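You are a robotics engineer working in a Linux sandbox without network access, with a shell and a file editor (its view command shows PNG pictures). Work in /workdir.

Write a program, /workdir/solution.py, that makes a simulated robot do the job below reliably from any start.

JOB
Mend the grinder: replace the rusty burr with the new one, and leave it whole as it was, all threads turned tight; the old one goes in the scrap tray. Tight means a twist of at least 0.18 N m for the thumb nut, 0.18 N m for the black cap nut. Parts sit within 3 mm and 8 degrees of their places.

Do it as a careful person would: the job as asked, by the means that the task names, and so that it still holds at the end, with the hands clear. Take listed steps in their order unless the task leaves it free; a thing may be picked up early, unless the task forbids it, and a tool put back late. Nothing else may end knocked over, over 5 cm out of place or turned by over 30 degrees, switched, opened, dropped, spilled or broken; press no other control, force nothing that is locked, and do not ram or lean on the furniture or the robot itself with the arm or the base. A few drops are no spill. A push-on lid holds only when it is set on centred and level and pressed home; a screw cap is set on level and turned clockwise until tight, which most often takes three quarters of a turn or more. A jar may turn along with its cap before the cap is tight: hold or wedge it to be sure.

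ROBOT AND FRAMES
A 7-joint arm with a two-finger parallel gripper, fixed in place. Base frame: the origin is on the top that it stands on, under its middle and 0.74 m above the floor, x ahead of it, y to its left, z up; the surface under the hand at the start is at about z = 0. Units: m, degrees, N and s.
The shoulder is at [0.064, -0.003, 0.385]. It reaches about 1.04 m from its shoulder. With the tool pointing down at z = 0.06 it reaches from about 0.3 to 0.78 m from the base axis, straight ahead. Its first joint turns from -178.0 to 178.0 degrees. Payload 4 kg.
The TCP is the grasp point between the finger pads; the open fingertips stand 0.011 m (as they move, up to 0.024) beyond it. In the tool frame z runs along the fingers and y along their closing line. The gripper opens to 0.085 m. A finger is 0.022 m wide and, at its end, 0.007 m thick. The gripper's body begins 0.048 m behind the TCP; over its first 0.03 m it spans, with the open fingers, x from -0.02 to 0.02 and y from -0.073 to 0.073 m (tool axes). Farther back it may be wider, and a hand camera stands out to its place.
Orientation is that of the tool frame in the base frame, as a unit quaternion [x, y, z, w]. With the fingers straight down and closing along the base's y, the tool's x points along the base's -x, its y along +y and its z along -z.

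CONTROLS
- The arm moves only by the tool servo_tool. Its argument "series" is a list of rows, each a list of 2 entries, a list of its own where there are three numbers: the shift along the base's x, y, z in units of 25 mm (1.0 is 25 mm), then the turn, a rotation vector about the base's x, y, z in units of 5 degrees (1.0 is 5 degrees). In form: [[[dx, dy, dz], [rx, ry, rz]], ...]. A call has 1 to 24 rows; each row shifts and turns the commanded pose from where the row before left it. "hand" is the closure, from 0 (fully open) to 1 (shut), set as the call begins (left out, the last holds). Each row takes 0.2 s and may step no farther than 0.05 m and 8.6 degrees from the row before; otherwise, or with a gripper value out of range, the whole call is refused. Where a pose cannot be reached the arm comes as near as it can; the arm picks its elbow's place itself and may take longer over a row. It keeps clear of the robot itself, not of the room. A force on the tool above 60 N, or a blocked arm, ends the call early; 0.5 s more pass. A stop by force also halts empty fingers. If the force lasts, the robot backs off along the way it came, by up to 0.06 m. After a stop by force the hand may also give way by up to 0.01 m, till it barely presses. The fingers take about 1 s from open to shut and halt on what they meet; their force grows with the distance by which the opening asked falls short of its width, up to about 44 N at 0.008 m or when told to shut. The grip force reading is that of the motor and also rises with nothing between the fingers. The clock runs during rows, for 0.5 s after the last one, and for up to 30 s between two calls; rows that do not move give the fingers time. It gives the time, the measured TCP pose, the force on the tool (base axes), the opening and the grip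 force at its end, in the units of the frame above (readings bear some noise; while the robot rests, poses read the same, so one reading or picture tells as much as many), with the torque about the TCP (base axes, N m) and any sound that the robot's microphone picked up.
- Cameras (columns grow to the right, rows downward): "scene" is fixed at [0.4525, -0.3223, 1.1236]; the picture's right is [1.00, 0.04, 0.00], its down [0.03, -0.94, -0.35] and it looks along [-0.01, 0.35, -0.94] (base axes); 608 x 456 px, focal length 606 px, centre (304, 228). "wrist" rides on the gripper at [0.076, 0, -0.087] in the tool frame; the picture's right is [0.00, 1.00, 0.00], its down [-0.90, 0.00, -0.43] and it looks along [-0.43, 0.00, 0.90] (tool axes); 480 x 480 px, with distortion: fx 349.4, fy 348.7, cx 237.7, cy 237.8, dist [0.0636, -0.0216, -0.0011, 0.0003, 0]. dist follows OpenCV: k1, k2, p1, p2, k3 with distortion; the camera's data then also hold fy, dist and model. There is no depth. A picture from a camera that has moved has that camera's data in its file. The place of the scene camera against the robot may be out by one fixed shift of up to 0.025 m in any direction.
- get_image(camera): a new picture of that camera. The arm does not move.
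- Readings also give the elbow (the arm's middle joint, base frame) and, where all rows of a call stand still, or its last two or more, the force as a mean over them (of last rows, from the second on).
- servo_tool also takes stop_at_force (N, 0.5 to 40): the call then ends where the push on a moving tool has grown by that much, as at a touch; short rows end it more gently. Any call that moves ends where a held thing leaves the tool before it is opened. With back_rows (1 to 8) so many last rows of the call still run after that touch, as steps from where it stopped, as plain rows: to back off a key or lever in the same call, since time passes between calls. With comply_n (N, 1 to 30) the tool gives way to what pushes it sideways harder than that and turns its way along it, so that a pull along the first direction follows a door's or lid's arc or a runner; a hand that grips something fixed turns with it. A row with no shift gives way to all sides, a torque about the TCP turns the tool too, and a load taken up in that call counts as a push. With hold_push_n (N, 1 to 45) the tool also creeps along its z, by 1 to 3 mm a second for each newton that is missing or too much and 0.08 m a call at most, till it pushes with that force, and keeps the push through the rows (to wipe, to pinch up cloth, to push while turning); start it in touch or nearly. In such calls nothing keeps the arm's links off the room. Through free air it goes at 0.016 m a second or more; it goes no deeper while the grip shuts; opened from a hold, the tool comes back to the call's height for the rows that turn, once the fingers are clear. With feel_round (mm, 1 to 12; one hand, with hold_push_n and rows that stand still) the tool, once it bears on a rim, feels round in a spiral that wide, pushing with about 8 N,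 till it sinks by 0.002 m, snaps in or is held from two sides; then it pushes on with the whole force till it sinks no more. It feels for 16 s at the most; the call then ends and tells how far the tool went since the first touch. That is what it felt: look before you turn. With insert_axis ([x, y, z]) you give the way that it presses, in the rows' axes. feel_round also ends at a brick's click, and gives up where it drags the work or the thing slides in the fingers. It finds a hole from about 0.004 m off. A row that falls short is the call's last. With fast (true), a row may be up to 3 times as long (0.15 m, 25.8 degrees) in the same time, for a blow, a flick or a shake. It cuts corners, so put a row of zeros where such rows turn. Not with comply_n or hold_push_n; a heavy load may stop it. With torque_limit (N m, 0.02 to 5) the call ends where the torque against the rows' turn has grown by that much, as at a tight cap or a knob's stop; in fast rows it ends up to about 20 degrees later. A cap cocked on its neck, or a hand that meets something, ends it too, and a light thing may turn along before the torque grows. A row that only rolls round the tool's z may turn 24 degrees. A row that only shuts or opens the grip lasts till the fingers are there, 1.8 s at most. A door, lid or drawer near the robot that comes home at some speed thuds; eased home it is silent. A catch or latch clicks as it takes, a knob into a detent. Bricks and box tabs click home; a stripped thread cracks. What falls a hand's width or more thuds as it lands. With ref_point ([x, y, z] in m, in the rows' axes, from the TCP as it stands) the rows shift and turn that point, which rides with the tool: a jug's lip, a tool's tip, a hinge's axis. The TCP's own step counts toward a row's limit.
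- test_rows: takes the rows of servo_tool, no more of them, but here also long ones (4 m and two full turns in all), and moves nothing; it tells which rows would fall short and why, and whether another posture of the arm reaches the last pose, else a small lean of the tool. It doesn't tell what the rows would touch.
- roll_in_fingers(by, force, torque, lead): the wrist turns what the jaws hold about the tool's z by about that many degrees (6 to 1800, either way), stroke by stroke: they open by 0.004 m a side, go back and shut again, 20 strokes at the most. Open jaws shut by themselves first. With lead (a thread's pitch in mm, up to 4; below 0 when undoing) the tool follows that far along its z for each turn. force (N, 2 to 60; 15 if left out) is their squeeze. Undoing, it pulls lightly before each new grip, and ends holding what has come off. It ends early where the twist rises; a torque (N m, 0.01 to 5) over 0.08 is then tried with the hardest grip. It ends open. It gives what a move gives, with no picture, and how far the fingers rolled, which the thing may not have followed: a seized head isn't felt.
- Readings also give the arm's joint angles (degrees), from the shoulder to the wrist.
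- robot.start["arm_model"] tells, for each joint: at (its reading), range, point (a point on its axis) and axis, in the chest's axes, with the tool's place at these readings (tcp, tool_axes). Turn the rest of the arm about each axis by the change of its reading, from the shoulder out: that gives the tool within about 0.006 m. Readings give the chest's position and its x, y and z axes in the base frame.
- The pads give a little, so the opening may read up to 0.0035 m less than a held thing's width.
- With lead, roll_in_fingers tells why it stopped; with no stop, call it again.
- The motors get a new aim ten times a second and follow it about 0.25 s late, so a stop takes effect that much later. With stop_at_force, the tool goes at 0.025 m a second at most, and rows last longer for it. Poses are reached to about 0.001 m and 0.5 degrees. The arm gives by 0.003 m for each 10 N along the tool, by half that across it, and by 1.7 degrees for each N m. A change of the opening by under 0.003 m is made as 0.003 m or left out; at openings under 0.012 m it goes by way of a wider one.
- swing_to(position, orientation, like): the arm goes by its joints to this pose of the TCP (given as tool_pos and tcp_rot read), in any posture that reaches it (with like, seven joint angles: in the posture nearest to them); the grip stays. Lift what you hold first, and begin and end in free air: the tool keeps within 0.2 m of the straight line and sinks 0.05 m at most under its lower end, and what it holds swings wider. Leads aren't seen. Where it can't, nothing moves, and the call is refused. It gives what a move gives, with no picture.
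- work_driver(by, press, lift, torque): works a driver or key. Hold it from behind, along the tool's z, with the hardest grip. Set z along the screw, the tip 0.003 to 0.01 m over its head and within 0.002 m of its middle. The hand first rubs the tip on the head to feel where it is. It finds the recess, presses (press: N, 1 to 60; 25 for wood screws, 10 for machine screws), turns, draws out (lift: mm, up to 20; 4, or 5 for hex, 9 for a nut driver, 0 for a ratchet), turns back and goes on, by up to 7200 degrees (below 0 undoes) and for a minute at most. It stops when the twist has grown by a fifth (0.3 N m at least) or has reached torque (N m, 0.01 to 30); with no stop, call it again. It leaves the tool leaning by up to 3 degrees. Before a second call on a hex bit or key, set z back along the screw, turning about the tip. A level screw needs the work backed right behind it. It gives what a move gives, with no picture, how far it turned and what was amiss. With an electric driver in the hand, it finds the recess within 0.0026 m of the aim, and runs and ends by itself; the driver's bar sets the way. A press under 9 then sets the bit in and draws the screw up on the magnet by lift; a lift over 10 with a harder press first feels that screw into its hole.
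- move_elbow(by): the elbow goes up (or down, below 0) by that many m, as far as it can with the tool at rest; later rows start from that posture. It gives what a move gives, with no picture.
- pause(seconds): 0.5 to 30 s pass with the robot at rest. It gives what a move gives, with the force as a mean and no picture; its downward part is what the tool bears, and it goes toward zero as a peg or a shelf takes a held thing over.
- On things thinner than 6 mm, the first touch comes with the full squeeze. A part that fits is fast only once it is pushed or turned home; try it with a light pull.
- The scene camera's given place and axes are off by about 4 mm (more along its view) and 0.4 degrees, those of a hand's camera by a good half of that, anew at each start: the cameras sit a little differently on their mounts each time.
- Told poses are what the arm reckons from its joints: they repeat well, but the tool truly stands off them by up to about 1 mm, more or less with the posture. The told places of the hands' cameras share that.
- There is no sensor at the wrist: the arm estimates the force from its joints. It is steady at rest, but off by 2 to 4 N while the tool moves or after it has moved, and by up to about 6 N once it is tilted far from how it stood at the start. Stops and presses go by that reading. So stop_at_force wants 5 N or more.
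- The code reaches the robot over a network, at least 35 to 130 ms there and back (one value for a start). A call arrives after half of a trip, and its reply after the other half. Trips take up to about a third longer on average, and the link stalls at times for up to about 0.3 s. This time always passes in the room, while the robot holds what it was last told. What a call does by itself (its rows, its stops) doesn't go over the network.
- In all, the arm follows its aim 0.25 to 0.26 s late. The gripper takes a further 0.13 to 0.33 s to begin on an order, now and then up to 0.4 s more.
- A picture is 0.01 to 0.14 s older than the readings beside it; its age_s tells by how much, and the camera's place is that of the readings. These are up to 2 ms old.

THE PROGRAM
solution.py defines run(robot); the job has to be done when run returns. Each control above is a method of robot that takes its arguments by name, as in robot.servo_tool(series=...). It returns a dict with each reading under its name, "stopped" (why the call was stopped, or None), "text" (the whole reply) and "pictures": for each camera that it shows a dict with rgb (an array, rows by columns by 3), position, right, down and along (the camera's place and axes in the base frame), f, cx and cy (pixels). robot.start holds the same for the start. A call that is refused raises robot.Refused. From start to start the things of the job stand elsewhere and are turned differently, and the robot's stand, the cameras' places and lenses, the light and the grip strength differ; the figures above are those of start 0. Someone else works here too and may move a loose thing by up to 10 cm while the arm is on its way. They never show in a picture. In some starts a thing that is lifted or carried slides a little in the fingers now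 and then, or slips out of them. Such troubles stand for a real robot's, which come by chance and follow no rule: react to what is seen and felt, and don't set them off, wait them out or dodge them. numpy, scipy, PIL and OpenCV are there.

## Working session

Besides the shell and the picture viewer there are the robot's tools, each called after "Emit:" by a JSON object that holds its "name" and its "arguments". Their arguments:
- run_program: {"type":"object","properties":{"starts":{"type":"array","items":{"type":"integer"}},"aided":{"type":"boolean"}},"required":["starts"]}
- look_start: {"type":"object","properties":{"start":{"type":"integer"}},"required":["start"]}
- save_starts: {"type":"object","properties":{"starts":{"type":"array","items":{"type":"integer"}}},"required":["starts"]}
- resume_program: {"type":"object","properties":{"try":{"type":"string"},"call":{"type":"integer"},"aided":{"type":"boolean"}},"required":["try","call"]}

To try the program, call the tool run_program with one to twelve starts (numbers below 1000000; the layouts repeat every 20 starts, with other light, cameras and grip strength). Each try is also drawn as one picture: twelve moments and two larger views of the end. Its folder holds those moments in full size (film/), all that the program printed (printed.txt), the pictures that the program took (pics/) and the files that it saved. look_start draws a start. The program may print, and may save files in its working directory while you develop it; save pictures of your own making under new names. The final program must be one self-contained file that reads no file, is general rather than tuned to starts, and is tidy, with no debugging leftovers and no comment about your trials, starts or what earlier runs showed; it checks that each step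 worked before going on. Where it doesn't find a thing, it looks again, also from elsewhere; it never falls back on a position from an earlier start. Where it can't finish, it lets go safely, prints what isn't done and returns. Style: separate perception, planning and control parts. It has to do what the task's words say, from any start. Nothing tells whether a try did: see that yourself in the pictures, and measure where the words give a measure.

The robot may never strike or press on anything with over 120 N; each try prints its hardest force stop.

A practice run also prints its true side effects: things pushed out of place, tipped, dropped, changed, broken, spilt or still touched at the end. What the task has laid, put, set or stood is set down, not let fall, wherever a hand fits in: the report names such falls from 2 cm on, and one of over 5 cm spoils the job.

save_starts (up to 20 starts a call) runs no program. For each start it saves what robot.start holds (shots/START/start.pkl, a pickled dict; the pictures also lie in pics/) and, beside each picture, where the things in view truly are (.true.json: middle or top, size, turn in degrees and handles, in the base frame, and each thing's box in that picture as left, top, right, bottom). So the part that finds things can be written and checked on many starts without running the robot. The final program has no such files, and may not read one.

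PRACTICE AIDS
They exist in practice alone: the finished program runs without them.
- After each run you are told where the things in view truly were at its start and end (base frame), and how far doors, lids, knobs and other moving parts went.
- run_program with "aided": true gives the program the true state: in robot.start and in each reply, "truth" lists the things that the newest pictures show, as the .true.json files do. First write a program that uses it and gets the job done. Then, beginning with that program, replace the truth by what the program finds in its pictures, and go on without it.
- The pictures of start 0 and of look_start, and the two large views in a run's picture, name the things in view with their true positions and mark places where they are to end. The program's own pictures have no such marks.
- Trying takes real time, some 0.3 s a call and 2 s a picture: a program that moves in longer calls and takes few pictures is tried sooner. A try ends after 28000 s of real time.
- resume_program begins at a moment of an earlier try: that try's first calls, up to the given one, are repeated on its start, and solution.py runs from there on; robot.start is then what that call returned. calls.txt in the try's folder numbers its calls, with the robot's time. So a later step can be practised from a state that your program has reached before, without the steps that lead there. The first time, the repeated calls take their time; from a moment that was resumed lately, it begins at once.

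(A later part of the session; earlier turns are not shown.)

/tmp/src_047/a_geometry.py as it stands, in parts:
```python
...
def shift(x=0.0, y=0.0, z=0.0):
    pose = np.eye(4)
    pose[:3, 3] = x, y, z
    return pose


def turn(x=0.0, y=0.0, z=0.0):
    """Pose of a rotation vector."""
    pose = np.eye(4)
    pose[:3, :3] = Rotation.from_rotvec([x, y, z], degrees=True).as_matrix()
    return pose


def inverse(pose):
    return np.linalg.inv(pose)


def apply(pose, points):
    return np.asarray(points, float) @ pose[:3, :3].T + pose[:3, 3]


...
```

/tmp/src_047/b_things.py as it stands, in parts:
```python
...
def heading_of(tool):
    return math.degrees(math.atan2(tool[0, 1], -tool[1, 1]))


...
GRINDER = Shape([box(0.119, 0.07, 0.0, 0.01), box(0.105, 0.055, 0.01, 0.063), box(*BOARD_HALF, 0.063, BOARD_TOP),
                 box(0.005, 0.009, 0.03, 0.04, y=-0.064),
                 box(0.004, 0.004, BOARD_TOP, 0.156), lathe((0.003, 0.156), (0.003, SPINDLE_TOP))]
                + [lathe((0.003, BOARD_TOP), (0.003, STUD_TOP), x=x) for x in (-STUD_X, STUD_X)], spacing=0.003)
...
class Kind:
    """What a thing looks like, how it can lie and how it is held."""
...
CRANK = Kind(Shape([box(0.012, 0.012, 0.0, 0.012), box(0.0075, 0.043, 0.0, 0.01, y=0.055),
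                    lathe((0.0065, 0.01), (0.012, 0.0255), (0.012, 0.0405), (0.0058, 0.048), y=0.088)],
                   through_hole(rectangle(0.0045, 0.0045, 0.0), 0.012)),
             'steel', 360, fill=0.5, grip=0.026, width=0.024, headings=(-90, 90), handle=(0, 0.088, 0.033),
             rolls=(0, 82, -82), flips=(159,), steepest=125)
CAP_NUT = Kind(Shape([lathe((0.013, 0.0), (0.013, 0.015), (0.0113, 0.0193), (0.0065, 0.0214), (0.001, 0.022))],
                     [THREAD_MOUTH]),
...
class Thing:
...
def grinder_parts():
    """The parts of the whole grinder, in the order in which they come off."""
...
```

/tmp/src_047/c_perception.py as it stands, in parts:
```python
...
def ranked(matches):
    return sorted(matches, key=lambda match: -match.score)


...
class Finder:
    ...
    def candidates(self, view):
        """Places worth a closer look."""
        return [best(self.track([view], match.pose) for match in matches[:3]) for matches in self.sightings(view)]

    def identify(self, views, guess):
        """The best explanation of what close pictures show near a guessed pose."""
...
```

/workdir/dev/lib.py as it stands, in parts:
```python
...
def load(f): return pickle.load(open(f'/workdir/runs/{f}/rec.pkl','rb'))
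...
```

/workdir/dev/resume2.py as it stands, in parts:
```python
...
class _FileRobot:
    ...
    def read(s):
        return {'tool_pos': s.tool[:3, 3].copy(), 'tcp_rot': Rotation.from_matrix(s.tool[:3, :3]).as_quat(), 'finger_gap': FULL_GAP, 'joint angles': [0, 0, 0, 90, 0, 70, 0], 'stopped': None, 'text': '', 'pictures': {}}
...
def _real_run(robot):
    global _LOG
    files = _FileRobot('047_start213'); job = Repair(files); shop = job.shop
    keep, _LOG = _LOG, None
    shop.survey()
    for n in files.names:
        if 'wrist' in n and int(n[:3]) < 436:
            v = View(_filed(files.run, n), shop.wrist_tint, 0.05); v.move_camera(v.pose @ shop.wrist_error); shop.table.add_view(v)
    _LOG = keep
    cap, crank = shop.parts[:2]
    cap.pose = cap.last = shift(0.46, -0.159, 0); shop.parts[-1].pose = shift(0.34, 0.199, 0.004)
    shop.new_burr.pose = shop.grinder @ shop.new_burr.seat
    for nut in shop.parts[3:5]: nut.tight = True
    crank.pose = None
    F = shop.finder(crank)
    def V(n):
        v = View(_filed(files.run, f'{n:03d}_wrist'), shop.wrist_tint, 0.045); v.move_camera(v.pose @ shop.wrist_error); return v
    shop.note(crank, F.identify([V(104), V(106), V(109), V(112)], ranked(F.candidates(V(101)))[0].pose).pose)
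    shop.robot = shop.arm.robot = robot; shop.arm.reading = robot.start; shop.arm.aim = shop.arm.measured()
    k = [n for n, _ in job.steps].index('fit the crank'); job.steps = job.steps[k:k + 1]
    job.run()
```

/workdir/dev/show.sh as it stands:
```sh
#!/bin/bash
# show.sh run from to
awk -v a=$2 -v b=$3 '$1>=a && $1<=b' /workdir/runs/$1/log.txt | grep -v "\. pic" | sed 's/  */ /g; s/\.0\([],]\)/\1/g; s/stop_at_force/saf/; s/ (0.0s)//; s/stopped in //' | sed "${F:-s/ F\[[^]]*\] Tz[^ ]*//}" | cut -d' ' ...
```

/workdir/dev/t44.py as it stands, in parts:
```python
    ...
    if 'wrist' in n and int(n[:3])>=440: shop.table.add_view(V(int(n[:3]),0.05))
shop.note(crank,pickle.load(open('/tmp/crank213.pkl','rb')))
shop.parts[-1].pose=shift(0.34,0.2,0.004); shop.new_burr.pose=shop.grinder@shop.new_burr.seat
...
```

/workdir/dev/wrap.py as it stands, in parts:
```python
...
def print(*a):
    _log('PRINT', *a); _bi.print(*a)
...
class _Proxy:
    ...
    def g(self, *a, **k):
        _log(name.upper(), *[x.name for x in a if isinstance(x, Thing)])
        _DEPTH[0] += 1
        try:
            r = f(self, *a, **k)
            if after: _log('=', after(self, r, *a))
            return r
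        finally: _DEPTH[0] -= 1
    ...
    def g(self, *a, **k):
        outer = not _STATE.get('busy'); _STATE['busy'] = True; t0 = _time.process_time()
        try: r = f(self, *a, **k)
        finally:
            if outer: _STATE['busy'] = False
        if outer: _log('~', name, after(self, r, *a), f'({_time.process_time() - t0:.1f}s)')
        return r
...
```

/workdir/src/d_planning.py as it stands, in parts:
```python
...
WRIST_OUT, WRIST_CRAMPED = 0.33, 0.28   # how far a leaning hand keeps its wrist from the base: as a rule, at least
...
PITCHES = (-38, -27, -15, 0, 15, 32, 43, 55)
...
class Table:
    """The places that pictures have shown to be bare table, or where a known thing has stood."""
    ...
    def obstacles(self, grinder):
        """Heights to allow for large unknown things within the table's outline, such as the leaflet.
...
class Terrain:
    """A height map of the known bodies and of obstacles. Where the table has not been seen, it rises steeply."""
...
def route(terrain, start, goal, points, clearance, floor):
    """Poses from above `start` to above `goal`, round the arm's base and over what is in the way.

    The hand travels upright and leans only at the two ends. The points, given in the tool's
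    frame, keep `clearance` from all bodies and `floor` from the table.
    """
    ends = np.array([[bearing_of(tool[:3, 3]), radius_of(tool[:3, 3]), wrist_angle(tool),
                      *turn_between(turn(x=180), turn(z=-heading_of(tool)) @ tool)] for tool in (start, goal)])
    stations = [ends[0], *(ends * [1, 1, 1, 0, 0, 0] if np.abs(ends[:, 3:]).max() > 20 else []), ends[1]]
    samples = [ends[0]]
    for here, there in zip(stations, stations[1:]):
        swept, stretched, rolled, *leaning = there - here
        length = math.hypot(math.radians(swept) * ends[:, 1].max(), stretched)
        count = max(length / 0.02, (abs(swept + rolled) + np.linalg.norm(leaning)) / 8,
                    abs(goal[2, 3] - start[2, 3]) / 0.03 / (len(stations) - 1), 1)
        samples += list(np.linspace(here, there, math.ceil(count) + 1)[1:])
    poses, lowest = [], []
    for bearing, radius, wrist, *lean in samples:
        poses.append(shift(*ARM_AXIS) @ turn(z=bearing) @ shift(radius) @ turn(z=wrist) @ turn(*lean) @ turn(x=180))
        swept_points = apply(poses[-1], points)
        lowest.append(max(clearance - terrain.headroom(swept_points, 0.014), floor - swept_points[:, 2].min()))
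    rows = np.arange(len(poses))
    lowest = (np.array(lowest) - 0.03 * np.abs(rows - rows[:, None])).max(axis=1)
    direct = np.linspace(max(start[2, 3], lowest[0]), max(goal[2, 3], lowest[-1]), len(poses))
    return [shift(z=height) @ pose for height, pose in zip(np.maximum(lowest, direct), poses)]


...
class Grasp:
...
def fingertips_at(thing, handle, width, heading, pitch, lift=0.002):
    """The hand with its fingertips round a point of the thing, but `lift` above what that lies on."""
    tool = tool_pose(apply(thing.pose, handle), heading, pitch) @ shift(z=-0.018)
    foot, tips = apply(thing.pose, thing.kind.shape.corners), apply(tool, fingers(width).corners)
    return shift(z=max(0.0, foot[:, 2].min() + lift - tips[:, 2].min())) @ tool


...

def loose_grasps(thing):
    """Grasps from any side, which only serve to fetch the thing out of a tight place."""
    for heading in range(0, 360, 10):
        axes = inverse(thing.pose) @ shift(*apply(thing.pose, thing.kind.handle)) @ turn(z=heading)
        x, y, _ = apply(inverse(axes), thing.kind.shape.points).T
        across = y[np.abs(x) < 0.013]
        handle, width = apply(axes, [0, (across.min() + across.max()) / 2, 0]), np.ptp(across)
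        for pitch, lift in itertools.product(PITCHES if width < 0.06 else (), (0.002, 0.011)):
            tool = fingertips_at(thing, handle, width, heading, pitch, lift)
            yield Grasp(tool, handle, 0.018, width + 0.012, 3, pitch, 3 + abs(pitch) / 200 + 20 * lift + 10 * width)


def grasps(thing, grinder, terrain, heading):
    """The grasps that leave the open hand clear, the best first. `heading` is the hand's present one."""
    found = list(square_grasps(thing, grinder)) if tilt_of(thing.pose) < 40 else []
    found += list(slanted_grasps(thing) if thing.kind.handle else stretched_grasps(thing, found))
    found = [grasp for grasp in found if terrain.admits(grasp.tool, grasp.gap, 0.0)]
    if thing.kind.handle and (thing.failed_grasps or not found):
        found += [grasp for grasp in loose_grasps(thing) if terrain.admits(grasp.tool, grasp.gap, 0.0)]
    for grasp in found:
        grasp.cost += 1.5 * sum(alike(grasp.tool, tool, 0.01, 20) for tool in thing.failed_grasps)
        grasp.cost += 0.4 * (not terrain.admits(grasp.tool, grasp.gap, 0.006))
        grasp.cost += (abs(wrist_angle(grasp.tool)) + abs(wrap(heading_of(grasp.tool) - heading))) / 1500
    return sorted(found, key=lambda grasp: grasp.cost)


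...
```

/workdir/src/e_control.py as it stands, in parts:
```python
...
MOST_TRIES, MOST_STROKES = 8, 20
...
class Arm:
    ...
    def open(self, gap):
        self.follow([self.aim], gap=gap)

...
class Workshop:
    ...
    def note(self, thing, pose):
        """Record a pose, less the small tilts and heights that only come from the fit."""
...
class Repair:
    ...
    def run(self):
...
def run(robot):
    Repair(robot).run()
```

```bash
cd /workdir; W=210 dev/show.sh 048_start213 0 175 | cut -c1-210
```

```text
0 ~ candidates grinder crank 0.26 [76,-197,12]; 0.20 [155,-405,12] (0.8s)
0 ~ identify grinder crank 0.37 at [118,-185,25] yaw -57 tilt 59.0 (15.0s)
0 FIT crank
0 PICK crank
2 . servo 24 d[-142.2,-17.3,68.1] r[0,-0,-162] {'hand': 0.37} -> p[196.8,-167,274.3] h170 g53.6 J44,3,45,-142 
3 . servo 5 d[0,0,-102] r[6,32,0] {'hand': 0.37} -> p[196.8,-166.5,172.5] h170 g53.6 J36,-7,50,-142 
4 . servo 6 d[0,0,-86.9] r[0,0,0] {'saf': 10} -> p[196.6,-166.7,84.9] h170 g53.6 J29,-14,37,-139 
5 ~ track grinder crank 0.36 at [120,-185,25] yaw -57 tilt 58.9 ERR [17,-25.4,10.9] dyaw 0.1 truetilt 82
7 . servo 2 d[-3.5,0.1,-7.3] r[0,0,-1] -> p[193,-167.1,77.7] h170 g53.6 J28,-14,36,-139 
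8 . servo 4 d[-20.9,3.7,-33.9] r[0,0,0] {'saf': 8} -> p[172.2,-162.9,44.5] h170 g53.6 J25,-17,28,-136 
9 ~ track grinder crank 0.22 at [120,-185,25] yaw -57 tilt 58.9 ERR [17,-25,10.9] dyaw -0.4 truetilt 82
10 . servo 1 d[0,0,0] r[0,0,0] {'hand': 1.0} -> p[172.4,-163,44.5] h170 g0.0 J25,-17,28,-136 
11 . servo 1 d[0,0,0] r[0,0,0] {'hand': 0.37} -> p[172.5,-163,44.5] h170 g53.2 J25,-17,28,-136 
12 . servo 3 d[20.8,-3.7,33.3] r[-0,-0,0] {'saf': 15} -> p[193.4,-166.6,77.7] h170 g53.2 J29,-15,36,-138 
12 PRINT Trouble while trying to fit the crank: the fingers did not close on it.
12 RECOVER
13 . servo 1 d[0,0,0] r[0,0,0] {'hand': 0.38} -> p[193.1,-166.5,77.6] h170 g53.2 J29,-15,36,-138 
14 . pause 0 d[0,0,0] r[0,0,0] {'seconds': 2} -> p[193.1,-166.5,77.6] h170 g53.2 J29,-15,36,-138 
14 FIT crank
14 FIND crank
15 . servo 8 d[0,0,121.7] r[0,0,0] -> p[193.1,-167.1,199.5] h170 g53.2 J39,-5,55,-141 
16 . servo 13 d[54.3,-68.2,50.9] r[-6,-32,19] -> p[247.5,-235.1,250.5] h-172 g53.2 J41,-14,43,-103 
17 ~ candidates grinder crank 0.18 [96,-228,12]; 0.06 [258,-171,16]; 0.05 [289,-192,12]; 0.05 [348,-16,12] (1.1s)
17 _INSPECT crank
18 . servo 8 d[-84.3,-47,95.3] r[-0,-0,47] -> p[162.9,-282.3,346.1] h-125 g53.2 J43,-3,62,-51 
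20 . servo 16 d[0.1,-0.1,-0.2] r[-0,0,110] -> p[163.1,-282.1,345.6] h-15 g53.2 J37,-2,62,58 
21 ~ identify grinder crank 0.00 at [129,-178,15] yaw -15 tilt 82.0 ERR [26.2,-17.6,1.2] dyaw 42.0 truetilt 82 (7.1s)
22 . servo 22 d[84.5,47.2,-45.4] r[-0,-0,-157] -> p[247.4,-234.5,300] h-172 g53.2 J41,-6,52,-112 
24 . servo 18 d[0.2,-0.5,0.2] r[0,0,120] -> p[248,-234.5,300.5] h-52 g53.2 J26,-4,53,4 
26 . servo 18 d[-0.1,-0.2,-0.3] r[0,-0,120] -> p[248.1,-234.6,299.9] h68 g53.2 J14,-2,52,122 
28 ~ candidates grinder crank 0.58 [74,-201,12]; 0.29 [102,-121,-0]; 0.08 [289,-129,12]; 0.05 [290,-228,12] (1.2s)
28 ~ candidates grinder crank 0.24 [277,120,12]; 0.09 [276,-280,-0]; 0.02 [288,-130,12]; 0.01 [423,-287,12] (0.7s)
28 ~ candidates grinder crank 0.12 [102,-53,0]; 0.08 [260,-94,0] (0.5s)
28 ~ candidates grinder crank 0.20 [267,-40,16]; 0.18 [395,-105,12]; 0.10 [381,150,12]; 0.08 [400,-261,12] (1.7s)
28 _INSPECT crank
29 . servo 14 d[-113.4,-56,45.7] r[-0,-0,-89] -> p[134.2,-291.1,345.8] h-21 g53.2 J30,-2,62,58 
31 . servo 16 d[0.4,0.4,-0.1] r[0,-0,-110] -> p[134.4,-291,345.4] h-131 g53.2 J35,-2,62,-52 
32 ~ identify grinder crank 0.46 at [101,-159,15] yaw -58 tilt 82.0 ERR [-2.1,1.2,1.2] dyaw -0.7 truetilt 82 (0.5s)
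32 PICK crank
33 . test would fall short: row 21 (row 21: the arm would meet the robot's body; short by 0.083 m and 0.0 degrees; another posture of the arm reaches the last pose)
34 . test would fall short: row 21 (row 21: the arm would meet the robot's body; short by 0.078 m and 0.0 degrees; another posture of the arm reaches the last pose)
35 . test would fall short: row 21 (row 21: the arm would meet the robot's body; short by 0.08 m and 0.0 degrees; another posture of the arm reaches the last pose)
36 . test would fall short: row 12 (row 12: the arm would meet the robot's body; short by 0.087 m and 2.0 degrees; another posture of the arm reaches the last pose)
37 . test would fall short: row 12 (row 12: the arm would meet the robot's body; short by 0.082 m and 3.0 degrees; another posture of the arm reaches the last pose)
38 . test would fall short: row 21 (row 21: the arm would meet the robot's body; short by 0.076 m and 0.0 degrees; another posture of the arm reaches the last pose)
39 . test would fall short: row 12 (row 12: the arm would meet the robot's body; short by 0.093 m and 2.0 degrees; another posture of the arm reaches the last pose)
40 . test would fall short: row 21 (row 21: the arm would meet the robot's body; short by 0.083 m and 0.0 degrees; another posture of the arm reaches the last pose)
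41 . test would fall short: row 21 (row 21: the arm would meet the robot's body; short by 0.078 m and 0.0 degrees; another posture of the arm reaches the last pose)
42 . test would fall short: row 21 (row 21: the arm would meet the robot's body; short by 0.08 m and 0.0 degrees; another posture of the arm reaches the last pose)
43 . test would fall short: row 12 (row 12: the arm would meet the robot's body; short by 0.087 m and 2.0 degrees; another posture of the arm reaches the last pose)
44 . test would fall short: row 12 (row 12: the arm would meet the robot's body; short by 0.082 m and 3.0 degrees; another posture of the arm reaches the last pose)
45 . test would fall short: row 21 (row 21: the arm would meet the robot's body; short by 0.076 m and 0.0 degrees; another posture of the arm reaches the last pose)
46 . test would fall short: row 12 (row 12: the arm would meet the robot's body; short by 0.093 m and 2.0 degrees; another posture of the arm reaches the last pose)
46 PRINT Trouble while trying to fit the crank: no way to take it.
46 RECOVER
47 . servo 1 d[0,0,0] r[0,0,0] {'hand': 0.38} -> p[134.4,-291.1,345.4] h-131 g53.2 J35,-2,62,-52 
48 . pause 0 d[0,0,0] r[0,0,0] {'seconds': 2} -> p[134.4,-291.1,345.4] h-131 g53.2 J35,-2,62,-52 
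48 FIT crank
48 FIND crank
49 . servo 6 d[0,0,0.4] r[0,0,0] -> p[134.4,-291.1,346.3] h-131 g53.2 J35,-2,62,-52 
50 ~ candidates grinder crank 0.18 [615,147,0]; 0.06 [278,-288,0]; 0.05 [218,-12,16] (0.7s)
50 _INSPECT crank
51 . servo 9 d[1.5,0.4,-0.6] r[0,0,0] -> p[135.5,-290.6,345.2] h-131 g53.2 J35,-2,62,-52 
53 . servo 16 d[0.2,-0.1,0.8] r[0,0,110] -> p[135.4,-290.1,346.2] h-20 g53.2 J30,-1,62,57 
54 ~ identify grinder crank 0.44 at [101,-159,15] yaw -58 tilt 82.0 ERR [-1.9,1.3,1.2] dyaw -0.8 truetilt 82 (0.9s)
54 PICK crank
55 . test would fall short: row 16 (row 16: the arm would meet the robot's body; short by 0.083 m and 0.0 degrees; another posture of the arm reaches the last pose)
57 . servo 24 d[46.9,158,-96.2] r[0,-0,-150] {'hand': 0.18} -> p[182.3,-131.5,249.5] h-170 g69.2 J-53,-2,38,-119 
58 . servo 7 d[0,0,-155.6] r[-7,42,0] {'hand': 0.18} -> p[182.1,-131.9,94.5] h-170 g69.2 J5,21,42,-174 
59 . servo 3 d[0,0,-28.2] r[0,0,0] {'saf': 10} -> p[182.8,-131.8,66.2] h-170 g69.2 J11,15,38,-168 
60 ~ track grinder crank 0.45 at [103,-159,15] yaw -56 tilt 82.0 ERR [0.2,1.1,1.2] dyaw 1.2 truetilt 82
61 . test would fall short: row 16 (row 16: the arm would meet the robot's body; short by 0.08 m and 0.0 degrees; another posture of the arm reaches the last pose)
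62 . test would fall short: row 16 (row 16: the arm would meet the robot's body; short by 0.077 m and 0.0 degrees; another posture of the arm reaches the last pose)
63 . test would fall short: row 8, 19 (row 8: joint 4 at its end (1 is at the shoulder); short by 0.006 m and 3.0 degrees; another posture of the arm reaches the last pose)
64 . test would fall short: row 18 (row 18: the arm would meet the robot's body; short by 0.08 m and 0.0 degrees; another posture of the arm reaches the last pose)
65 . test would fall short: row 14, 15, 16 (row 14: joint 3, 7 at its end (1 is at the shoulder); short by 0.006 m and 1.0 degrees; another posture of the arm reaches the last pose)
66 . test would fall short: row 8, 19 (row 8: joint 4 at its end (1 is at the shoulder); short by 0.006 m and 3.0 degrees; another posture of the arm reaches the last pose)
67 . test would fall short: row 14, 15, 16 (row 14: joint 3, 7 at its end (1 is at the shoulder); short by 0.006 m and 1.0 degrees; another posture of the arm reaches the last pose)
68 . test would fall short: row 16 (row 16: the arm would meet the robot's body; short by 0.08 m and 0.0 degrees; another posture of the arm reaches the last pose)
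69 . test would fall short: row 16 (row 16: the arm would meet the robot's body; short by 0.077 m and 0.0 degrees; another posture of the arm reaches the last pose)
70 . test would fall short: row 8, 19 (row 8: joint 4 at its end (1 is at the shoulder); short by 0.006 m and 3.0 degrees; another posture of the arm reaches the last pose)
71 . test would fall short: row 18 (row 18: the arm would meet the robot's body; short by 0.08 m and 0.0 degrees; another posture of the arm reaches the last pose)
72 . test would fall short: row 14, 15, 16 (row 14: joint 3, 7 at its end (1 is at the shoulder); short by 0.006 m and 1.0 degrees; another posture of the arm reaches the last pose)
73 . test would fall short: row 8, 19 (row 8: joint 4 at its end (1 is at the shoulder); short by 0.006 m and 3.0 degrees; another posture of the arm reaches the last pose)
74 . test would fall short: row 14, 15, 16 (row 14: joint 3, 7 at its end (1 is at the shoulder); short by 0.006 m and 1.0 degrees; another posture of the arm reaches the last pose)
74 PRINT Trouble while trying to fit the crank: no way to take it.
74 RECOVER
75 . servo 1 d[0,0,0] r[0,0,0] {'hand': 0.19} -> p[182.8,-131.7,66.4] h-170 g69.2 J10,15,38,-168 
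76 . pause 0 d[0,0,0] r[0,0,0] {'seconds': 2} -> p[182.8,-131.7,66.4] h-170 g69.2 J10,15,38,-168 
76 FIT crank
76 FIND crank
77 . servo 3 d[0,0,28.8] r[0,0,0] -> p[182.6,-132.1,95.1] h-170 g69.2 J16,9,40,-160 
78 . servo 18 d[82,-88.2,155.3] r[7,-43,3] -> p[264.1,-220.1,249.8] h-167 g69.2 J9,-3,41,-117 
79 ~ candidates grinder crank 0.20 [362,-145,115]; 0.20 [92,-77,12]; 0.16 [174,-454,16]; 0.13 [186,-276,-0] (1.9s)
79 _INSPECT crank
80 . servo 14 d[93.7,118.4,40.7] r[0,0,93] -> p[358.5,-101.9,289.9] h-74 g69.2 J-12,3,51,-58 
82 . servo 16 d[-0.2,0.5,0.6] r[0,0,110] -> p[358.3,-102.6,290.2] h36 g69.2 J-31,8,51,46 
83 ~ identify grinder crank 0.01 at [337,-105,139] yaw 6 tilt 0.0 ERR [233.6,54.5,125] dyaw 63.4 truetilt 82 (0.9s)
83 _INSPECT crank
84 . servo 18 d[-218.8,-187.2,51.9] r[-0,-0,-56] -> p[139.5,-288.6,341.4] h-20 g69.2 J-3,0,61,55 
86 . servo 16 d[0,-0.6,0.4] r[0,-0,-110] -> p[139.2,-289.4,342.1] h-130 g69.2 J5,-0,61,-55 
87 ~ identify grinder crank 0.44 at [101,-159,15] yaw -58 tilt 82.0 ERR [-1.8,1.1,1.2] dyaw -0.8 truetilt 82 (1.0s)
87 PICK crank
88 . test would fall short: row 21 (row 21: the arm would meet the robot's body; short by 0.08 m and 0.0 degrees; another posture of the arm reaches the last pose)
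90 . servo 22 d[43.1,156.9,-247.4] r[-7,42,-40] {'hand': 0.18} -> p[182.6,-131.5,94.8] h-170 g69.2 J11,15,41,-167 
91 . servo 3 d[0,0,-28.2] r[0,0,0] {'saf': 10} -> p[182.3,-132,66.3] h-170 g69.2 J15,9,36,-162 
92 ~ track grinder crank 0.45 at [104,-159,15] yaw -56 tilt 82.0 ERR [1,1,1.2] dyaw 0.9 truetilt 82
93 . test would fall short: row 16 (row 16: the arm would meet the robot's body; short by 0.079 m and 0.0 degrees; another posture of the arm reaches the last pose)
94 . test would fall short: row 16 (row 16: the arm would meet the robot's body; short by 0.075 m and 0.0 degrees; another posture of the arm reaches the last pose)
95 . test would fall short: row 8, 19 (row 8: joint 4 at its end (1 is at the shoulder); short by 0.006 m and 3.0 degrees; another posture of the arm reaches the last pose)
96 . test would fall short: row 18 (row 18: the arm would meet the robot's body; short by 0.077 m and 0.0 degrees; another posture of the arm reaches the last pose)
97 . test would fall short: row 8, 19 (row 8: joint 4 at its end (1 is at the shoulder); short by 0.006 m and 3.0 degrees; another posture of the arm reaches the last pose)
99 . servo 2 d[-5,-1.2,-7.2] r[-0,0,0] -> p[177.3,-133.1,59.5] h-170 g69.2 J17,7,35,-160 
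100 . servo 4 d[-26.9,-4.7,-29.3] r[0,0,0] {'saf': 8} -> p[150.5,-137.5,29.6] h-170 g69.2 J20,0,26,-152 
101 ~ track grinder crank 0.46 at [103,-158,15] yaw -55 tilt 82.0 ERR [0.2,1.7,1.2] dyaw 1.6 truetilt 82
102 . servo 1 d[0,0,0] r[0,0,0] {'hand': 1.0} -> p[150.4,-138.2,29.5] h-170 g17.2 J20,0,26,-152 STOP row 1: the held thing left the tool; the commanded pose is 
102 = held [46.9,-52.9,67.5] crook 100.2 regrasps 3 next 43
102 PARK
104 SET_DOWN
105 . servo 17 d[0,0,314.8] r[0,0,0] {'saf': 20} -> p[150.3,-138.2,345.4] h-170 g0.0 J37,16,81,-150 
105 PRINT Trouble while trying to fit the crank: it slipped out of the fingers.
105 RECOVER
106 . servo 1 d[0,0,0] r[0,0,0] {'hand': 0.47} -> p[150.3,-138.2,345.2] h-170 g44.8 J37,16,81,-150 
107 . pause 0 d[0,0,0] r[0,0,0] {'seconds': 2} -> p[150.4,-138.2,345.2] h-170 g44.8 J37,16,81,-150 
107 FIT crank
107 FIND crank
108 . servo 17 d[73.7,-113.4,-94] r[8,-42,0] -> p[223.6,-252.1,250.3] h-170 g44.8 J64,-25,47,-82 
109 ~ candidates grinder crank 0.37 [61,-247,12]; 0.23 [122,-89,16]; 0.05 [288,-243,12]; 0.04 [268,-41,16] (1.2s)
109 _INSPECT crank
110 . servo 3 d[0,0,30.4] r[0,0,0] -> p[223.7,-252.2,281.2] h-170 g44.8 J69,-19,52,-88 
111 . servo 10 d[-136.3,-47,66.7] r[-0,0,30] -> p[87.2,-298.2,348] h-140 g44.8 J75,-5,62,-47 
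113 . servo 16 d[0,-0.8,-0.5] r[0,0,110] -> p[87.4,-300.1,348] h-30 g44.8 J60,-3,62,60 
114 ~ identify grinder crank 0.00 at [64,-213,22] yaw 14 tilt 55.7 ERR [-0.9,-16.8,-4] dyaw 43.9 truetilt 2 (7.3s)
114 _INSPECT crank
115 . servo 7 d[51.1,10.3,123.9] r[0,-0,10] -> p[138.4,-290,471.9] h-20 g44.8 J51,4,86,51 
117 . servo 16 d[0,0.4,-0.4] r[-0,-0,-110] -> p[138.3,-289.9,471.5] h-130 g44.8 J42,3,85,-58 
118 ~ identify grinder crank 0.00 at [101,-118,343] yaw -39 tilt 114.5 ERR [35.6,78.1,316.8] dyaw -9.2 truetilt 2 (6.1s)
119 . servo 8 d[86.1,38.2,-171.3] r[0,0,-47] -> p[224.8,-251.8,299.3] h-177 g44.8 J36,-6,52,-113 
121 . servo 18 d[-0.1,0,1] r[0,-0,120] -> p[225,-251.8,301.4] h-57 g44.8 J22,-3,53,4 
123 . servo 18 d[-0.4,0.3,-1] r[0,-0,120] -> p[224.9,-251.9,300.2] h63 g44.8 J11,-2,52,122 
125 ~ candidates grinder crank 0.29 [105,-24,16]; 0.06 [257,-32,-0]; 0.06 [273,-283,-0]; 0.06 [289,-223,12] (0.8s)
125 ~ candidates grinder crank 0.27 [276,120,12]; 0.10 [268,-168,16]; 0.09 [276,-183,16]; 0.06 [264,-43,-0] (1.1s)
125 ~ candidates grinder crank 0.07 [265,-113,-0] (0.2s)
125 ~ candidates grinder crank 0.20 [396,-106,12]; 0.15 [270,-34,-0]; 0.12 [381,156,12]; 0.08 [400,-261,12] (1.9s)
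125 _INSPECT crank
126 . servo 24 d[98.6,396.1,-143.7] r[-0,0,21] -> p[322.7,143.9,156.6] h84 g44.8 J-4,5,21,50 
127 . servo 1 d[0,0,0] r[0,0,0] -> p[323.3,144.2,157.4] h84 g44.8 J-4,5,21,50 
129 . servo 16 d[0.3,-0.1,-0.7] r[-0,-0,-110] -> p[323.3,144.3,156.1] h-27 g44.8 J26,-31,24,-23 
130 ~ identify grinder crank 0.00 at [333,158,15] yaw -90 tilt 82.0 ERR [268.4,353.6,-10.8] dyaw -59.8 truetilt 2 (0.7s)
130 _INSPECT crank
131 . servo 14 d[56.8,-202.8,0.7] r[0,0,-39] -> p[380.7,-58.6,157.3] h-65 g44.8 J35,-37,30,-16 
133 . servo 16 d[-0.4,-0.1,-0.6] r[0,-0,110] -> p[380.7,-58.3,157.1] h45 g44.8 J3,-4,24,59 
134 ~ identify grinder crank 0.00 at [342,-38,15] yaw -91 tilt 82.0 ERR [276.8,158.3,-10.8] dyaw -60.5 truetilt 2 (2.1s)
135 . servo 9 d[0,0,143] r[0,0,0] -> p[380.1,-58.3,300.6] h45 g44.8 J7,-1,53,57 
136 . servo 24 d[-314.7,-241.8,46.8] r[0,-0,-134] -> p[65.1,-300.1,346.5] h-90 g44.8 J48,-3,62,4 
137 . servo 1 d[0,0,0] r[0,0,0] -> p[65.9,-300.1,346.5] h-89 g44.8 J48,-3,62,4 
138 ~ candidates grinder crank 0.20 [261,-132,12]; 0.14 [265,-91,12]; 0.08 [261,-262,16]; 0.06 [252,-140,16] (0.7s)
138 _INSPECT crank
139 . servo 20 d[274.2,190.2,-155.2] r[0,0,13] -> p[339.8,-109.6,191.1] h-77 g44.8 J22,-15,30,-38 
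141 . servo 16 d[0.6,-0.2,22.3] r[0,0,110] -> p[340.6,-109.7,213.6] h33 g44.8 J-6,4,34,51 
142 ~ identify grinder crank 0.00 at [310,-101,15] yaw -1 tilt 82.0 ERR [244.8,94.6,-10.8] dyaw 29.3 truetilt 2 (1.7s)
142 _INSPECT crank
143 . servo 5 d[14.5,51.5,-56.7] r[-0,-0,10] -> p[354.5,-58.2,156.5] h44 g44.8 J-7,8,21,47 
145 . servo 16 d[0.5,0.3,0.3] r[-0,0,-110] -> p[354.8,-58.5,157.2] h-66 g44.8 J24,-28,24,-26 
146 ~ identify grinder crank 0.00 at [304,-56,15] yaw 18 tilt 82.0 ERR [238.9,140.5,-10.8] dyaw 48.4 truetilt 2 (1.3s)
147 . servo 9 d[0,0,143] r[0,0,0] -> p[354.4,-58.9,300] h-66 g44.8 J37,-6,53,-47 
148 . servo 11 d[-78.1,-150.4,-0] r[0,-0,22] -> p[276.1,-208.8,299.9] h-44 g44.8 J44,-7,52,10 
149 ~ candidates grinder crank 0.27 [285,139,-0]; 0.01 [399,-205,16] (0.4s)
150 . servo 2 d[0,0,0.3] r[0,0,0] -> p[276.1,-208.6,299.8] h-44 g44.8 J44,-7,52,10 
151 . servo 14 d[84.6,213.6,0.1] r[-0,0,45] -> p[360.9,5.4,300.4] h1 g44.8 J21,-3,53,4 
152 ~ candidates grinder crank 0.26 [225,-203,177]; 0.14 [291,136,-0]; 0.07 [401,-20,16]; 0.05 [270,-109,16] (1.4s)
152 _INSPECT crank
153 . servo 15 d[-70.7,-198.7,21.4] r[-0,-0,-96] -> p[289.8,-193.6,321.3] h-95 g44.8 J51,-5,56,-48 
155 . servo 16 d[0.4,-0.2,0.2] r[-0,0,110] -> p[290.2,-193.9,320.9] h15 g44.8 J38,-3,56,60 
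156 ~ identify grinder crank 0.00 at [273,-168,24] yaw -169 tilt 0.0 ERR [208,27.6,-2] dyaw -139.5 truetilt 2 (0.9s)
157 . servo 2 d[0,0,0] r[0,0,0] -> p[290.2,-193.9,320.9] h15 g44.8 J38,-3,56,60 
158 . servo 12 d[-46.4,-163,26.2] r[0,-0,-78] -> p[243.5,-357.2,346.9] h-63 g44.8 J57,-20,68,21 
159 ~ candidates grinder crank 0.07 [267,-281,16] (0.2s)
160 . servo 2 d[0,0,0] r[0,0,0] -> p[243.5,-357.2,346.8] h-63 g44.8 J57,-20,68,21 
161 . servo 16 d[180.7,180,-46.6] r[0,0,37] -> p[424.6,-176.3,299.7] h-26 g44.8 J44,-18,60,18 
162 ~ candidates grinder crank 0.19 [290,139,-0]; 0.04 [403,-275,12] (0.5s)
163 . servo 2 d[0,0,0.5] r[0,0,0] -> p[424.8,-176.7,300.5] h-26 g44.8 J44,-18,60,19 
164 . servo 12 d[-0.5,179.6,0] r[0,-0,27] -> p[423.7,2.4,300.3] h0 g44.8 J33,-11,56,12 
165 ~ candidates grinder crank 0.39 [266,-118,130]; 0.15 [283,-37,12]; 0.07 [366,142,12]; 0.02 [281,-332,12] (2.2s)
165 _INSPECT crank
166 . servo 15 d[-122.3,-181.4,4.8] r[-0,-0,18] -> p[300.7,-178.6,305.9] h18 g44.8 J41,-6,54,63 
168 . servo 16 d[0.7,-0.2,-0.5] r[-0,0,-110] -> p[301.5,-178.5,305.9] h-92 g44.8 J58,-9,54,-43 
169 ~ identify grinder crank 0.00 at [319,-174,154] yaw -168 tilt 0.0 ERR [253.8,21.8,128] dyaw -138.4 truetilt 2 (0.7s)
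169 _INSPECT crank
170 . servo 7 d[43.2,80.4,-136.9] r[0,-0,18] -> p[344,-98.1,168.4] h-74 g44.8 J35,-34,28,-19 
172 . servo 16 d[0.2,-0.2,23] r[-0,-0,110] -> p[344.6,-98.8,192] h36 g44.8 J9,-7,28,63 
173 ~ identify grinder crank 0.00 at [261,-90,15] yaw 146 tilt 82.0 ERR [196.2,105.7,-10.8] dyaw 176.3 truetilt 2 (2.1s)
174 . servo 7 d[0,0,108.2] r[0,0,0] -> p[344.8,-98.7,300] h36 g44.8 J11,-2,52,58 
175 . servo 24 d[-164.9,374.6,0] r[-0,0,42] -> p[179.5,275.9,299.8] h78 g44.8 J-26,5,53,6 
```

View /workdir/runs/048_start213/film.png

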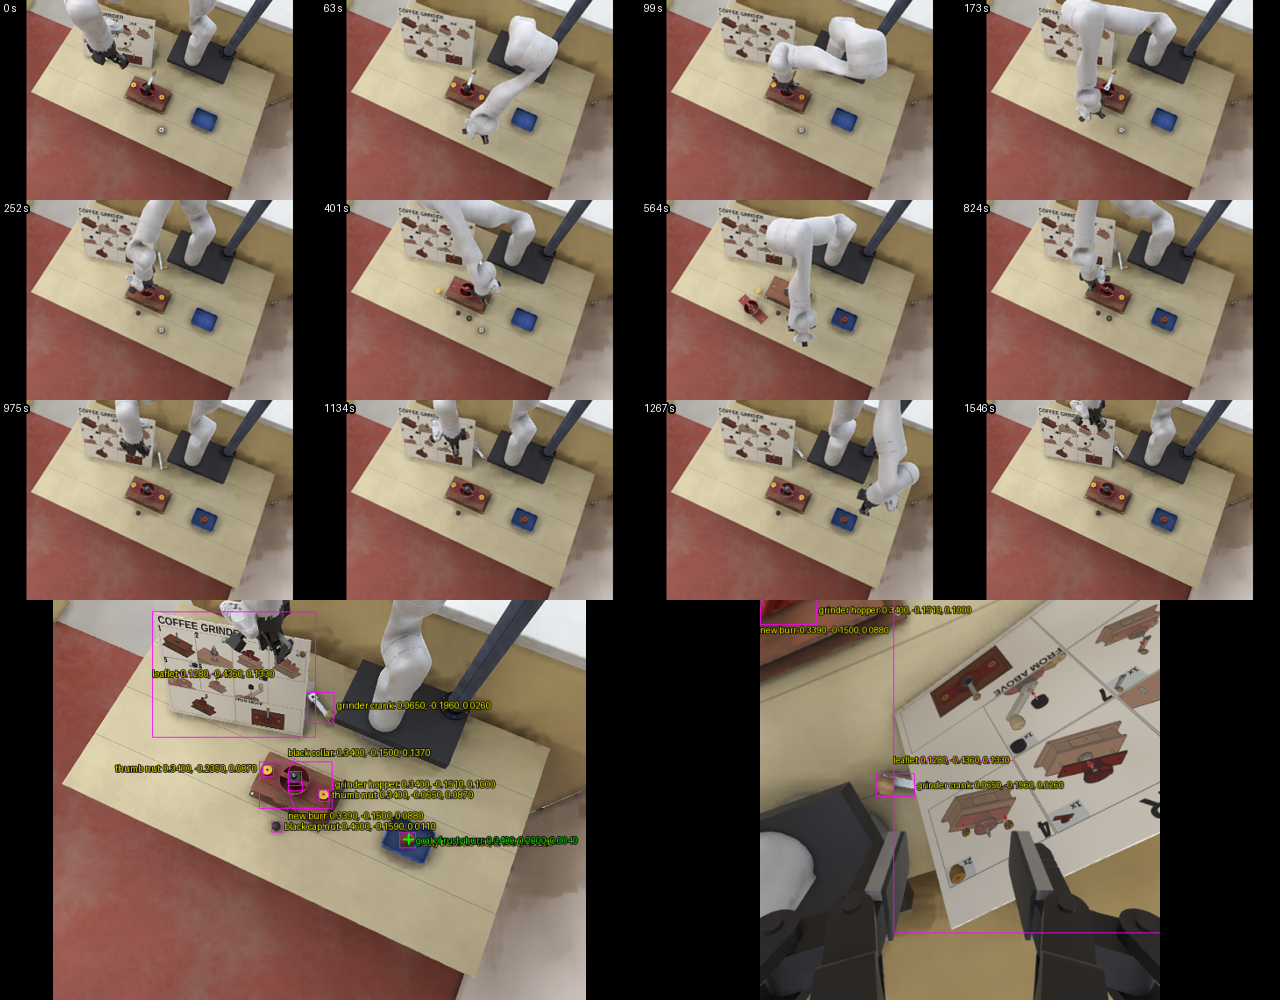

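```bash
cd /workdir; python - <<'E'
p='src/d_planning.py'; s=open(p).read()
old=s[s.index("def loose_grasps(thing):"):s.index("def grasps(thing, grinder")]
new='''def loose_grasps(thing):
    """Grasps from any side, which only serve to fetch the thing out of a tight place. A narrow hold is safest."""
    middles = [thing.kind.handle] + [CRANK_BAR] * (thing.kind is CRANK)
    for middle, heading in itertools.product(middles, range(0, 360, 10)):
        axes = inverse(thing.pose) @ shift(*apply(thing.pose, middle)) @ turn(z=heading)
        x, y, _ = apply(inverse(axes), thing.kind.shape.points).T
        across = y[np.abs(x) < 0.013]
        handle, width = apply(axes, [0, (across.min() + across.max()) / 2, 0]), np.ptp(across)
        least = 0.01 if middle is CRANK_BAR else 0.018
        for pitch, lift in itertools.product(PITCHES if width < 0.06 else (), (0.002, 0.011)):
            tool = fingertips_at(thing, handle, width, heading, pitch, lift)
            yield Grasp(tool, handle, least, width + 0.012, 3, pitch, 3 + abs(pitch) / 200 + 20 * lift + 10 * width)


'''
s=s.replace(old,new)
s=s.replace("""    stations = [ends[0], *(ends * [1, 1, 1, 0, 0, 0] if np.abs(ends[:, 3:]).max() > 20 else []), ends[1]]
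""","""    upright = [np.array([bearing, max(radius, 0.25), wrist, 0, 0, 0]) for bearing, radius, wrist in ends[:, :3]]
    stations = [ends[0], *(upright if np.abs(ends[:, 3:]).max() > 20 else []), ends[1]]
""")
open(p,'w').write(s)
p='src/b_things.py'; s=open(p).read()
s=s.replace("""CAP_NUT = Kind(""","""CRANK_BAR = (0, 0.06, 0.005)
CAP_NUT = Kind(""",1)
open(p,'w').write(s)
p='dev/resume2.py'; s=open(p).read()
s=s.replace("shop.note(crank, F.identify([V(104), V(106), V(109), V(112)], ranked(F.candidates(V(101)))[0].pose).pose)","shop.note(crank, _pickle.load(open('/tmp/crank213.pkl', 'rb')))")
s=s.replace("int(n[:3]) < 436","int(n[:3]) < 480")
s=s.replace("    job.run()\n","    global MOST_TRIES\n    MOST_TRIES = 3; shop._search_views = lambda f=shop._search_views: itertools.islice(f(), 2)\n    job.run()\n")
open(p,'w').write(s)
E
cat > dev/t46.py <<'E'
exec(open('/workdir/dev/lib.py').read())
seen,G,P=pickle.load(open('/tmp/s213.pkl','rb'))
table=Table(); table.seen=seen
parts=grinder_parts(); bodies=[(GRINDER,G)]+[(p.kind.shape,G@p.seat) for p in parts[2:]]
thing=Thing('crank',CRANK,shift(z=0.144),pose=P)
for ob in (table.obstacles(G),0.0):
  for w in (WRIST_OUT,WRIST_CRAMPED):
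    Gs=grasps(thing,G,Terrain(table,bodies,ob,w),0); print(np.ndim(ob),w,len(Gs),[(round(heading_of(g.tool)),g.next_pitch,round(g.gap*1e3),round(g.cost,2)) for g in Gs[:6]])
E
python dev/t46.py; cp /tmp/crank213.pkl dev/crank213.pkl; sed -i "s#/tmp/crank213.pkl#/workdir/dev/crank213.pkl#" dev/resume2.py; dev/mk.sh dev dev/resume2.py
```

```text
2 0.33 0 []
2 0.28 10 [(-150, 55, 26, np.float64(3.79)), (-160, 43, 66, np.float64(3.97)), (-150, 55, 26, np.float64(4.01)), (-170, 43, 71, np.float64(4.03)), (-140, 55, 62, np.float64(4.15)), (-160, 43, 66, np.float64(4.15))]
0 0.33 6 [(70, 15, 44, np.float64(3.58)), (80, 15, 53, np.float64(3.68)), (70, 15, 44, np.float64(3.76)), (80, 15, 53, np.float64(3.86)), (90, 15, 70, np.float64(3.86)), (90, 15, 70, np.float64(4.04))]
0 0.28 16 [(70, 15, 44, np.float64(3.58)), (80, 15, 53, np.float64(3.68)), (70, 15, 44, np.float64(3.76)), (-150, 55, 26, np.float64(3.79)), (80, 15, 53, np.float64(3.86)), (90, 15, 70, np.float64(3.86))]
1994 solution.py
```

Emit:
{"name": "resume_program", "arguments": {"try": "047_start213", "call": 387, "aided": true}}

```text
start 213: the program ran to its end; ended at 1014 s after 56 calls; force stops 0; side effects: none; picture: runs/049_start213/film.png
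truly, at the start (base frame, m): new burr middle [0.494, 0.004, 0.018], turned 77.0 degrees; grinder hopper middle [0.34, -0.15, 0.1], turned 90.0 degrees; black collar middle [0.34, -0.15, 0.137], turned 90.0 degrees; grinder crank middle [0.296, -0.15, 0.168], turned 180.0 degrees; thumb nut middle [0.34, -0.235, 0.087], turned 90.0 degrees; thumb nut middle [0.34, -0.065, 0.087], turned 90.0 degrees; black cap nut middle [0.34, -0.15, 0.167], turned 90.0 degrees; rusty burr middle [0.34, -0.15, 0.088], turned 90.0 degrees; bmill scrap top [0.34, 0.2, 0.004], turned 90.0 degrees
truly, at the end (base frame, m): new burr middle [0.339, -0.15, 0.088], turned 90.0 degrees; grinder hopper middle [0.34, -0.151, 0.1], turned 90.0 degrees; black collar middle [0.34, -0.15, 0.137], turned 63.0 degrees; thumb nut middle [0.34, -0.235, 0.087], turned -71.0 degrees; thumb nut middle [0.34, -0.065, 0.087], turned -86.0 degrees; black cap nut middle [0.46, -0.159, 0.011], turned -176.0 degrees; rusty burr middle [0.34, 0.199, 0.022], turned -161.0 degrees; bmill scrap top [0.34, 0.2, 0.004], turned 90.0 degrees; scrap tray middle [0.34, 0.2, 0.015], turned 90.0 degrees
Trouble while trying to fit the crank: it slipped out of the fingers.
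Stopped: the crank was not found. Not done: fit the crank.
```

```bash
cd /workdir; cp /tmp/final_047.py solution.py; d=$(ls runs | tail -1); echo $d; W=190 dev/show.sh $d 0 130
```

```text
049_start213
0 FIT crank
0 PICK crank
1 . test would fall short: row 14 (row 14: the arm would meet the robot's body; short by 0.082 m and 2.0 degrees; another posture of the arm reaches the last pose)
2 . test would fall short: row 14 (row 14: the arm would meet the robot's body; short by 0.077 m and 3.0 degrees; another posture of the arm reaches the last pose)
3 . test would fall short: row 15 (row 15: the arm would meet the robot's body; short by 0.093 m and 0.0 degrees; another posture of the arm reaches the last pose)
4 . test would fall short: row 15 (row 15: the arm would meet the robot's body; short by 0.08 m and 0.0 degrees; another posture of the arm reaches the last pose)
5 . test would fall short: row 13 (row 13: the arm would meet the robot's body; short by 0.082 m and 2.0 degrees; another posture of the arm reaches the last pose)
6 . test would fall short: row 14 (row 14: the arm would meet the robot's body; short by 0.075 m and 3.0 degrees; another posture of the arm reaches the last pose)
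7 . test would fall short: row 14 (row 14: the arm would meet the robot's body; short by 0.076 m and 5.0 degrees; another posture of the arm reaches the last pose)
9 . servo 24 d[-132.9,-8.6,-5.6] r[-3,21,-142] {'hand': 0.17} -> p[205.7,-157.9,200.5] h-170 g70.8 J42,-2,41,-131 
10 . servo 4 d[-23.7,25.8,-90] r[-4,21,0] {'hand': 0.17} -> p[182,-132.1,111.1] h-170 g70.8 J34,-9,42,-138 
11 . servo 4 d[0,0,-41.9] r[0,0,0] {'saf': 10} -> p[181.7,-132.3,69] h-170 g70.8 J31,-12,37,-138 
12 ~ track grinder crank 0.45 at [104,-159,15] yaw -56 tilt 82.1 ERR [0.9,0.7,1.2] dyaw 0.7 truetilt 82
13 . test would fall short: row 18 (row 18: the arm would meet the robot's body; short by 0.089 m and 0.0 degrees; another posture of the arm reaches the last pose)
14 . test would fall short: row 16 (row 16: the arm would meet the robot's body; short by 0.078 m and 0.0 degrees; another posture of the arm reaches the last pose)
15 . test would fall short: row 17 (row 17: the arm would meet the robot's body; short by 0.098 m and 0.0 degrees; another posture of the arm reaches the last pose)
16 . test would fall short: row 18 (row 18: the arm would meet the robot's body; short by 0.097 m and 0.0 degrees; another posture of the arm reaches the last pose)
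17 . test would fall short: row 16 (row 16: the arm would meet the robot's body; short by 0.074 m and 0.0 degrees; another posture of the arm reaches the last pose)
18 . test would fall short: row 17 (row 17: the arm would meet the robot's body; short by 0.09 m and 0.0 degrees; another posture of the arm reaches the last pose)
19 . test would fall short: row 18 (row 18: the arm would meet the robot's body; short by 0.076 m and 0.0 degrees; another posture of the arm reaches the last pose)
20 . test would fall short: row 19 (row 19: the arm would meet the robot's body; short by 0.085 m and 0.0 degrees; another posture of the arm reaches the last pose)
21 . test would fall short: row 19 (row 19: the arm would meet the robot's body; short by 0.09 m and 0.0 degrees; another posture of the arm reaches the last pose)
23 . servo 2 d[-4.3,-1,-9.9] r[0,-0,-0] -> p[177.4,-133.5,59.2] h-170 g70.8 J30,-13,36,-138 
24 . servo 3 d[-26.9,-4.7,-29.3] r[0,0,0] {'saf': 8} -> p[151.1,-137.7,30.2] h-170 g70.8 J27,-16,27,-136 
25 ~ track grinder crank 0.48 at [102,-159,15] yaw -55 tilt 82.0 ERR [-0.8,1.1,1.2] dyaw 1.7 truetilt 82
26 . servo 1 d[0,0,0] r[0,0,0] {'hand': 1.0} -> p[151,-138.2,30.3] h-170 g18.4 J28,-16,28,-136 STOP row 1: the held thing left the tool; the commanded pose is 
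26 = held [47.2,-53.7,68.9] crook 100.4 regrasps 3 next 43
26 PARK
28 SET_DOWN
29 . servo 17 d[0,0,315] r[0,0,0] {'saf': 20} -> p[150.9,-137.9,345.2] h-170 g0.0 J58,13,79,-142 
29 PRINT Trouble while trying to fit the crank: it slipped out of the fingers.
29 RECOVER
30 . servo 1 d[0,0,0] r[0,0,0] {'hand': 0.47} -> p[150.9,-137.9,345.1] h-170 g45.6 J58,13,79,-142 
31 . pause 0 d[0,0,0] r[0,0,0] {'seconds': 2} -> p[150.9,-137.9,345.1] h-170 g45.6 J58,13,79,-142 
31 FIT crank
31 FIND crank
32 . servo 13 d[74,-112.6,-95.1] r[7,-42,0] -> p[225.7,-250.5,250.7] h-170 g45.6 J65,-25,47,-83 
33 ~ candidates grinder crank 0.18 [100,-89,-0]; 0.07 [341,-34,12]; 0.05 [288,-242,12]; 0.04 [288,-192,12] (0.8s)
33 _INSPECT crank
34 . servo 2 d[0,0,2.2] r[0,0,0] -> p[225.7,-250.7,253.2] h-170 g45.6 J66,-25,47,-83 
35 . servo 10 d[-87.9,-39.8,218.9] r[0,-0,40] -> p[136.6,-290.3,471.9] h-130 g45.6 J68,10,87,-68 
37 . servo 16 d[0.5,0,0] r[-0,-0,110] -> p[137.9,-290.3,471.7] h-20 g45.6 J62,33,100,7 
38 ~ identify grinder crank 0.00 at [100,-118,343] yaw -39 tilt 112.7 ERR [26,46.2,329.3] dyaw 12.0 truetilt 82 (6.5s)
39 . servo 22 d[87.9,39.7,-171.7] r[0,0,-157] -> p[226.1,-250.8,299.3] h-177 g45.6 J119,13,53,-132 
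41 . servo 17 d[-0.3,-0.2,0.9] r[0,0,120] -> p[225.3,-250.8,301.4] h-57 g45.6 J87,38,66,-45 
43 . servo 18 d[0.4,0.1,-1.1] r[-0,-0,120] -> p[225.8,-251,299.8] h63 g45.6 J65,54,95,45 
45 ~ candidates grinder crank 0.26 [107,-157,-0]; 0.06 [289,-197,12]; 0.06 [289,-202,12]; 0.05 [266,-21,15] (0.5s)
45 ~ candidates grinder crank 0.30 [367,119,12]; 0.09 [275,-280,0]; 0.08 [282,-202,16]; 0.07 [268,-27,-0] (1.3s)
45 ~ candidates grinder crank 0.05 [265,-101,16]; 0.05 [276,-287,-0]; 0.00 [318,-249,12] (0.2s)
45 ~ candidates grinder crank 0.17 [396,-105,12]; 0.16 [268,-41,16]; 0.11 [380,239,12]; 0.08 [400,-261,12] (1.4s)
45 _INSPECT crank
46 . servo 24 d[99.1,393.7,-142.8] r[0,-0,20] -> p[324.3,142.9,156.5] h83 g45.6 J100,72,62,-20 
47 . servo 1 d[0,0,0] r[0,0,0] -> p[324.6,142.8,156.6] h83 g45.6 J100,72,62,-20 
49 . servo 16 d[-0.2,0,-0.1] r[-0,-0,-110] -> p[324.9,143.1,157.3] h-27 g45.6 J119,64,42,-119 
50 ~ identify grinder crank 0.00 at [342,153,15] yaw 91 tilt 82.0 ERR [267.5,317.5,1.1] dyaw 141.7 truetilt 82 (1.1s)
50 _INSPECT crank
51 . servo 14 d[55.1,-201.2,-0.4] r[0,-0,-39] -> p[379.9,-58.2,156.8] h-66 g45.6 J123,59,41,-112 
53 . servo 16 d[0.4,0,0.1] r[0,-0,110] -> p[379.9,-58.3,157.1] h45 g45.6 J102,71,62,-16 
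54 ~ identify grinder crank 0.00 at [343,-38,15] yaw -91 tilt 82.0 ERR [268.6,125.8,1.2] dyaw -39.6 truetilt 82 (3.1s)
54 PRINT Stopped: the crank was not found. Not done: fit the crank.
55 . servo 1 d[0,0,0] r[0,0,0] {'hand': 0.46} -> p[380,-58.3,157.2] h45 g45.6 J102,71,62,-16 
56 . servo 10 d[0,0,173] r[0,0,0] {'saf': 20} -> p[379.4,-58.4,329.9] h45 g45.6 J78,44,80,2 
56 END cpu 31
```

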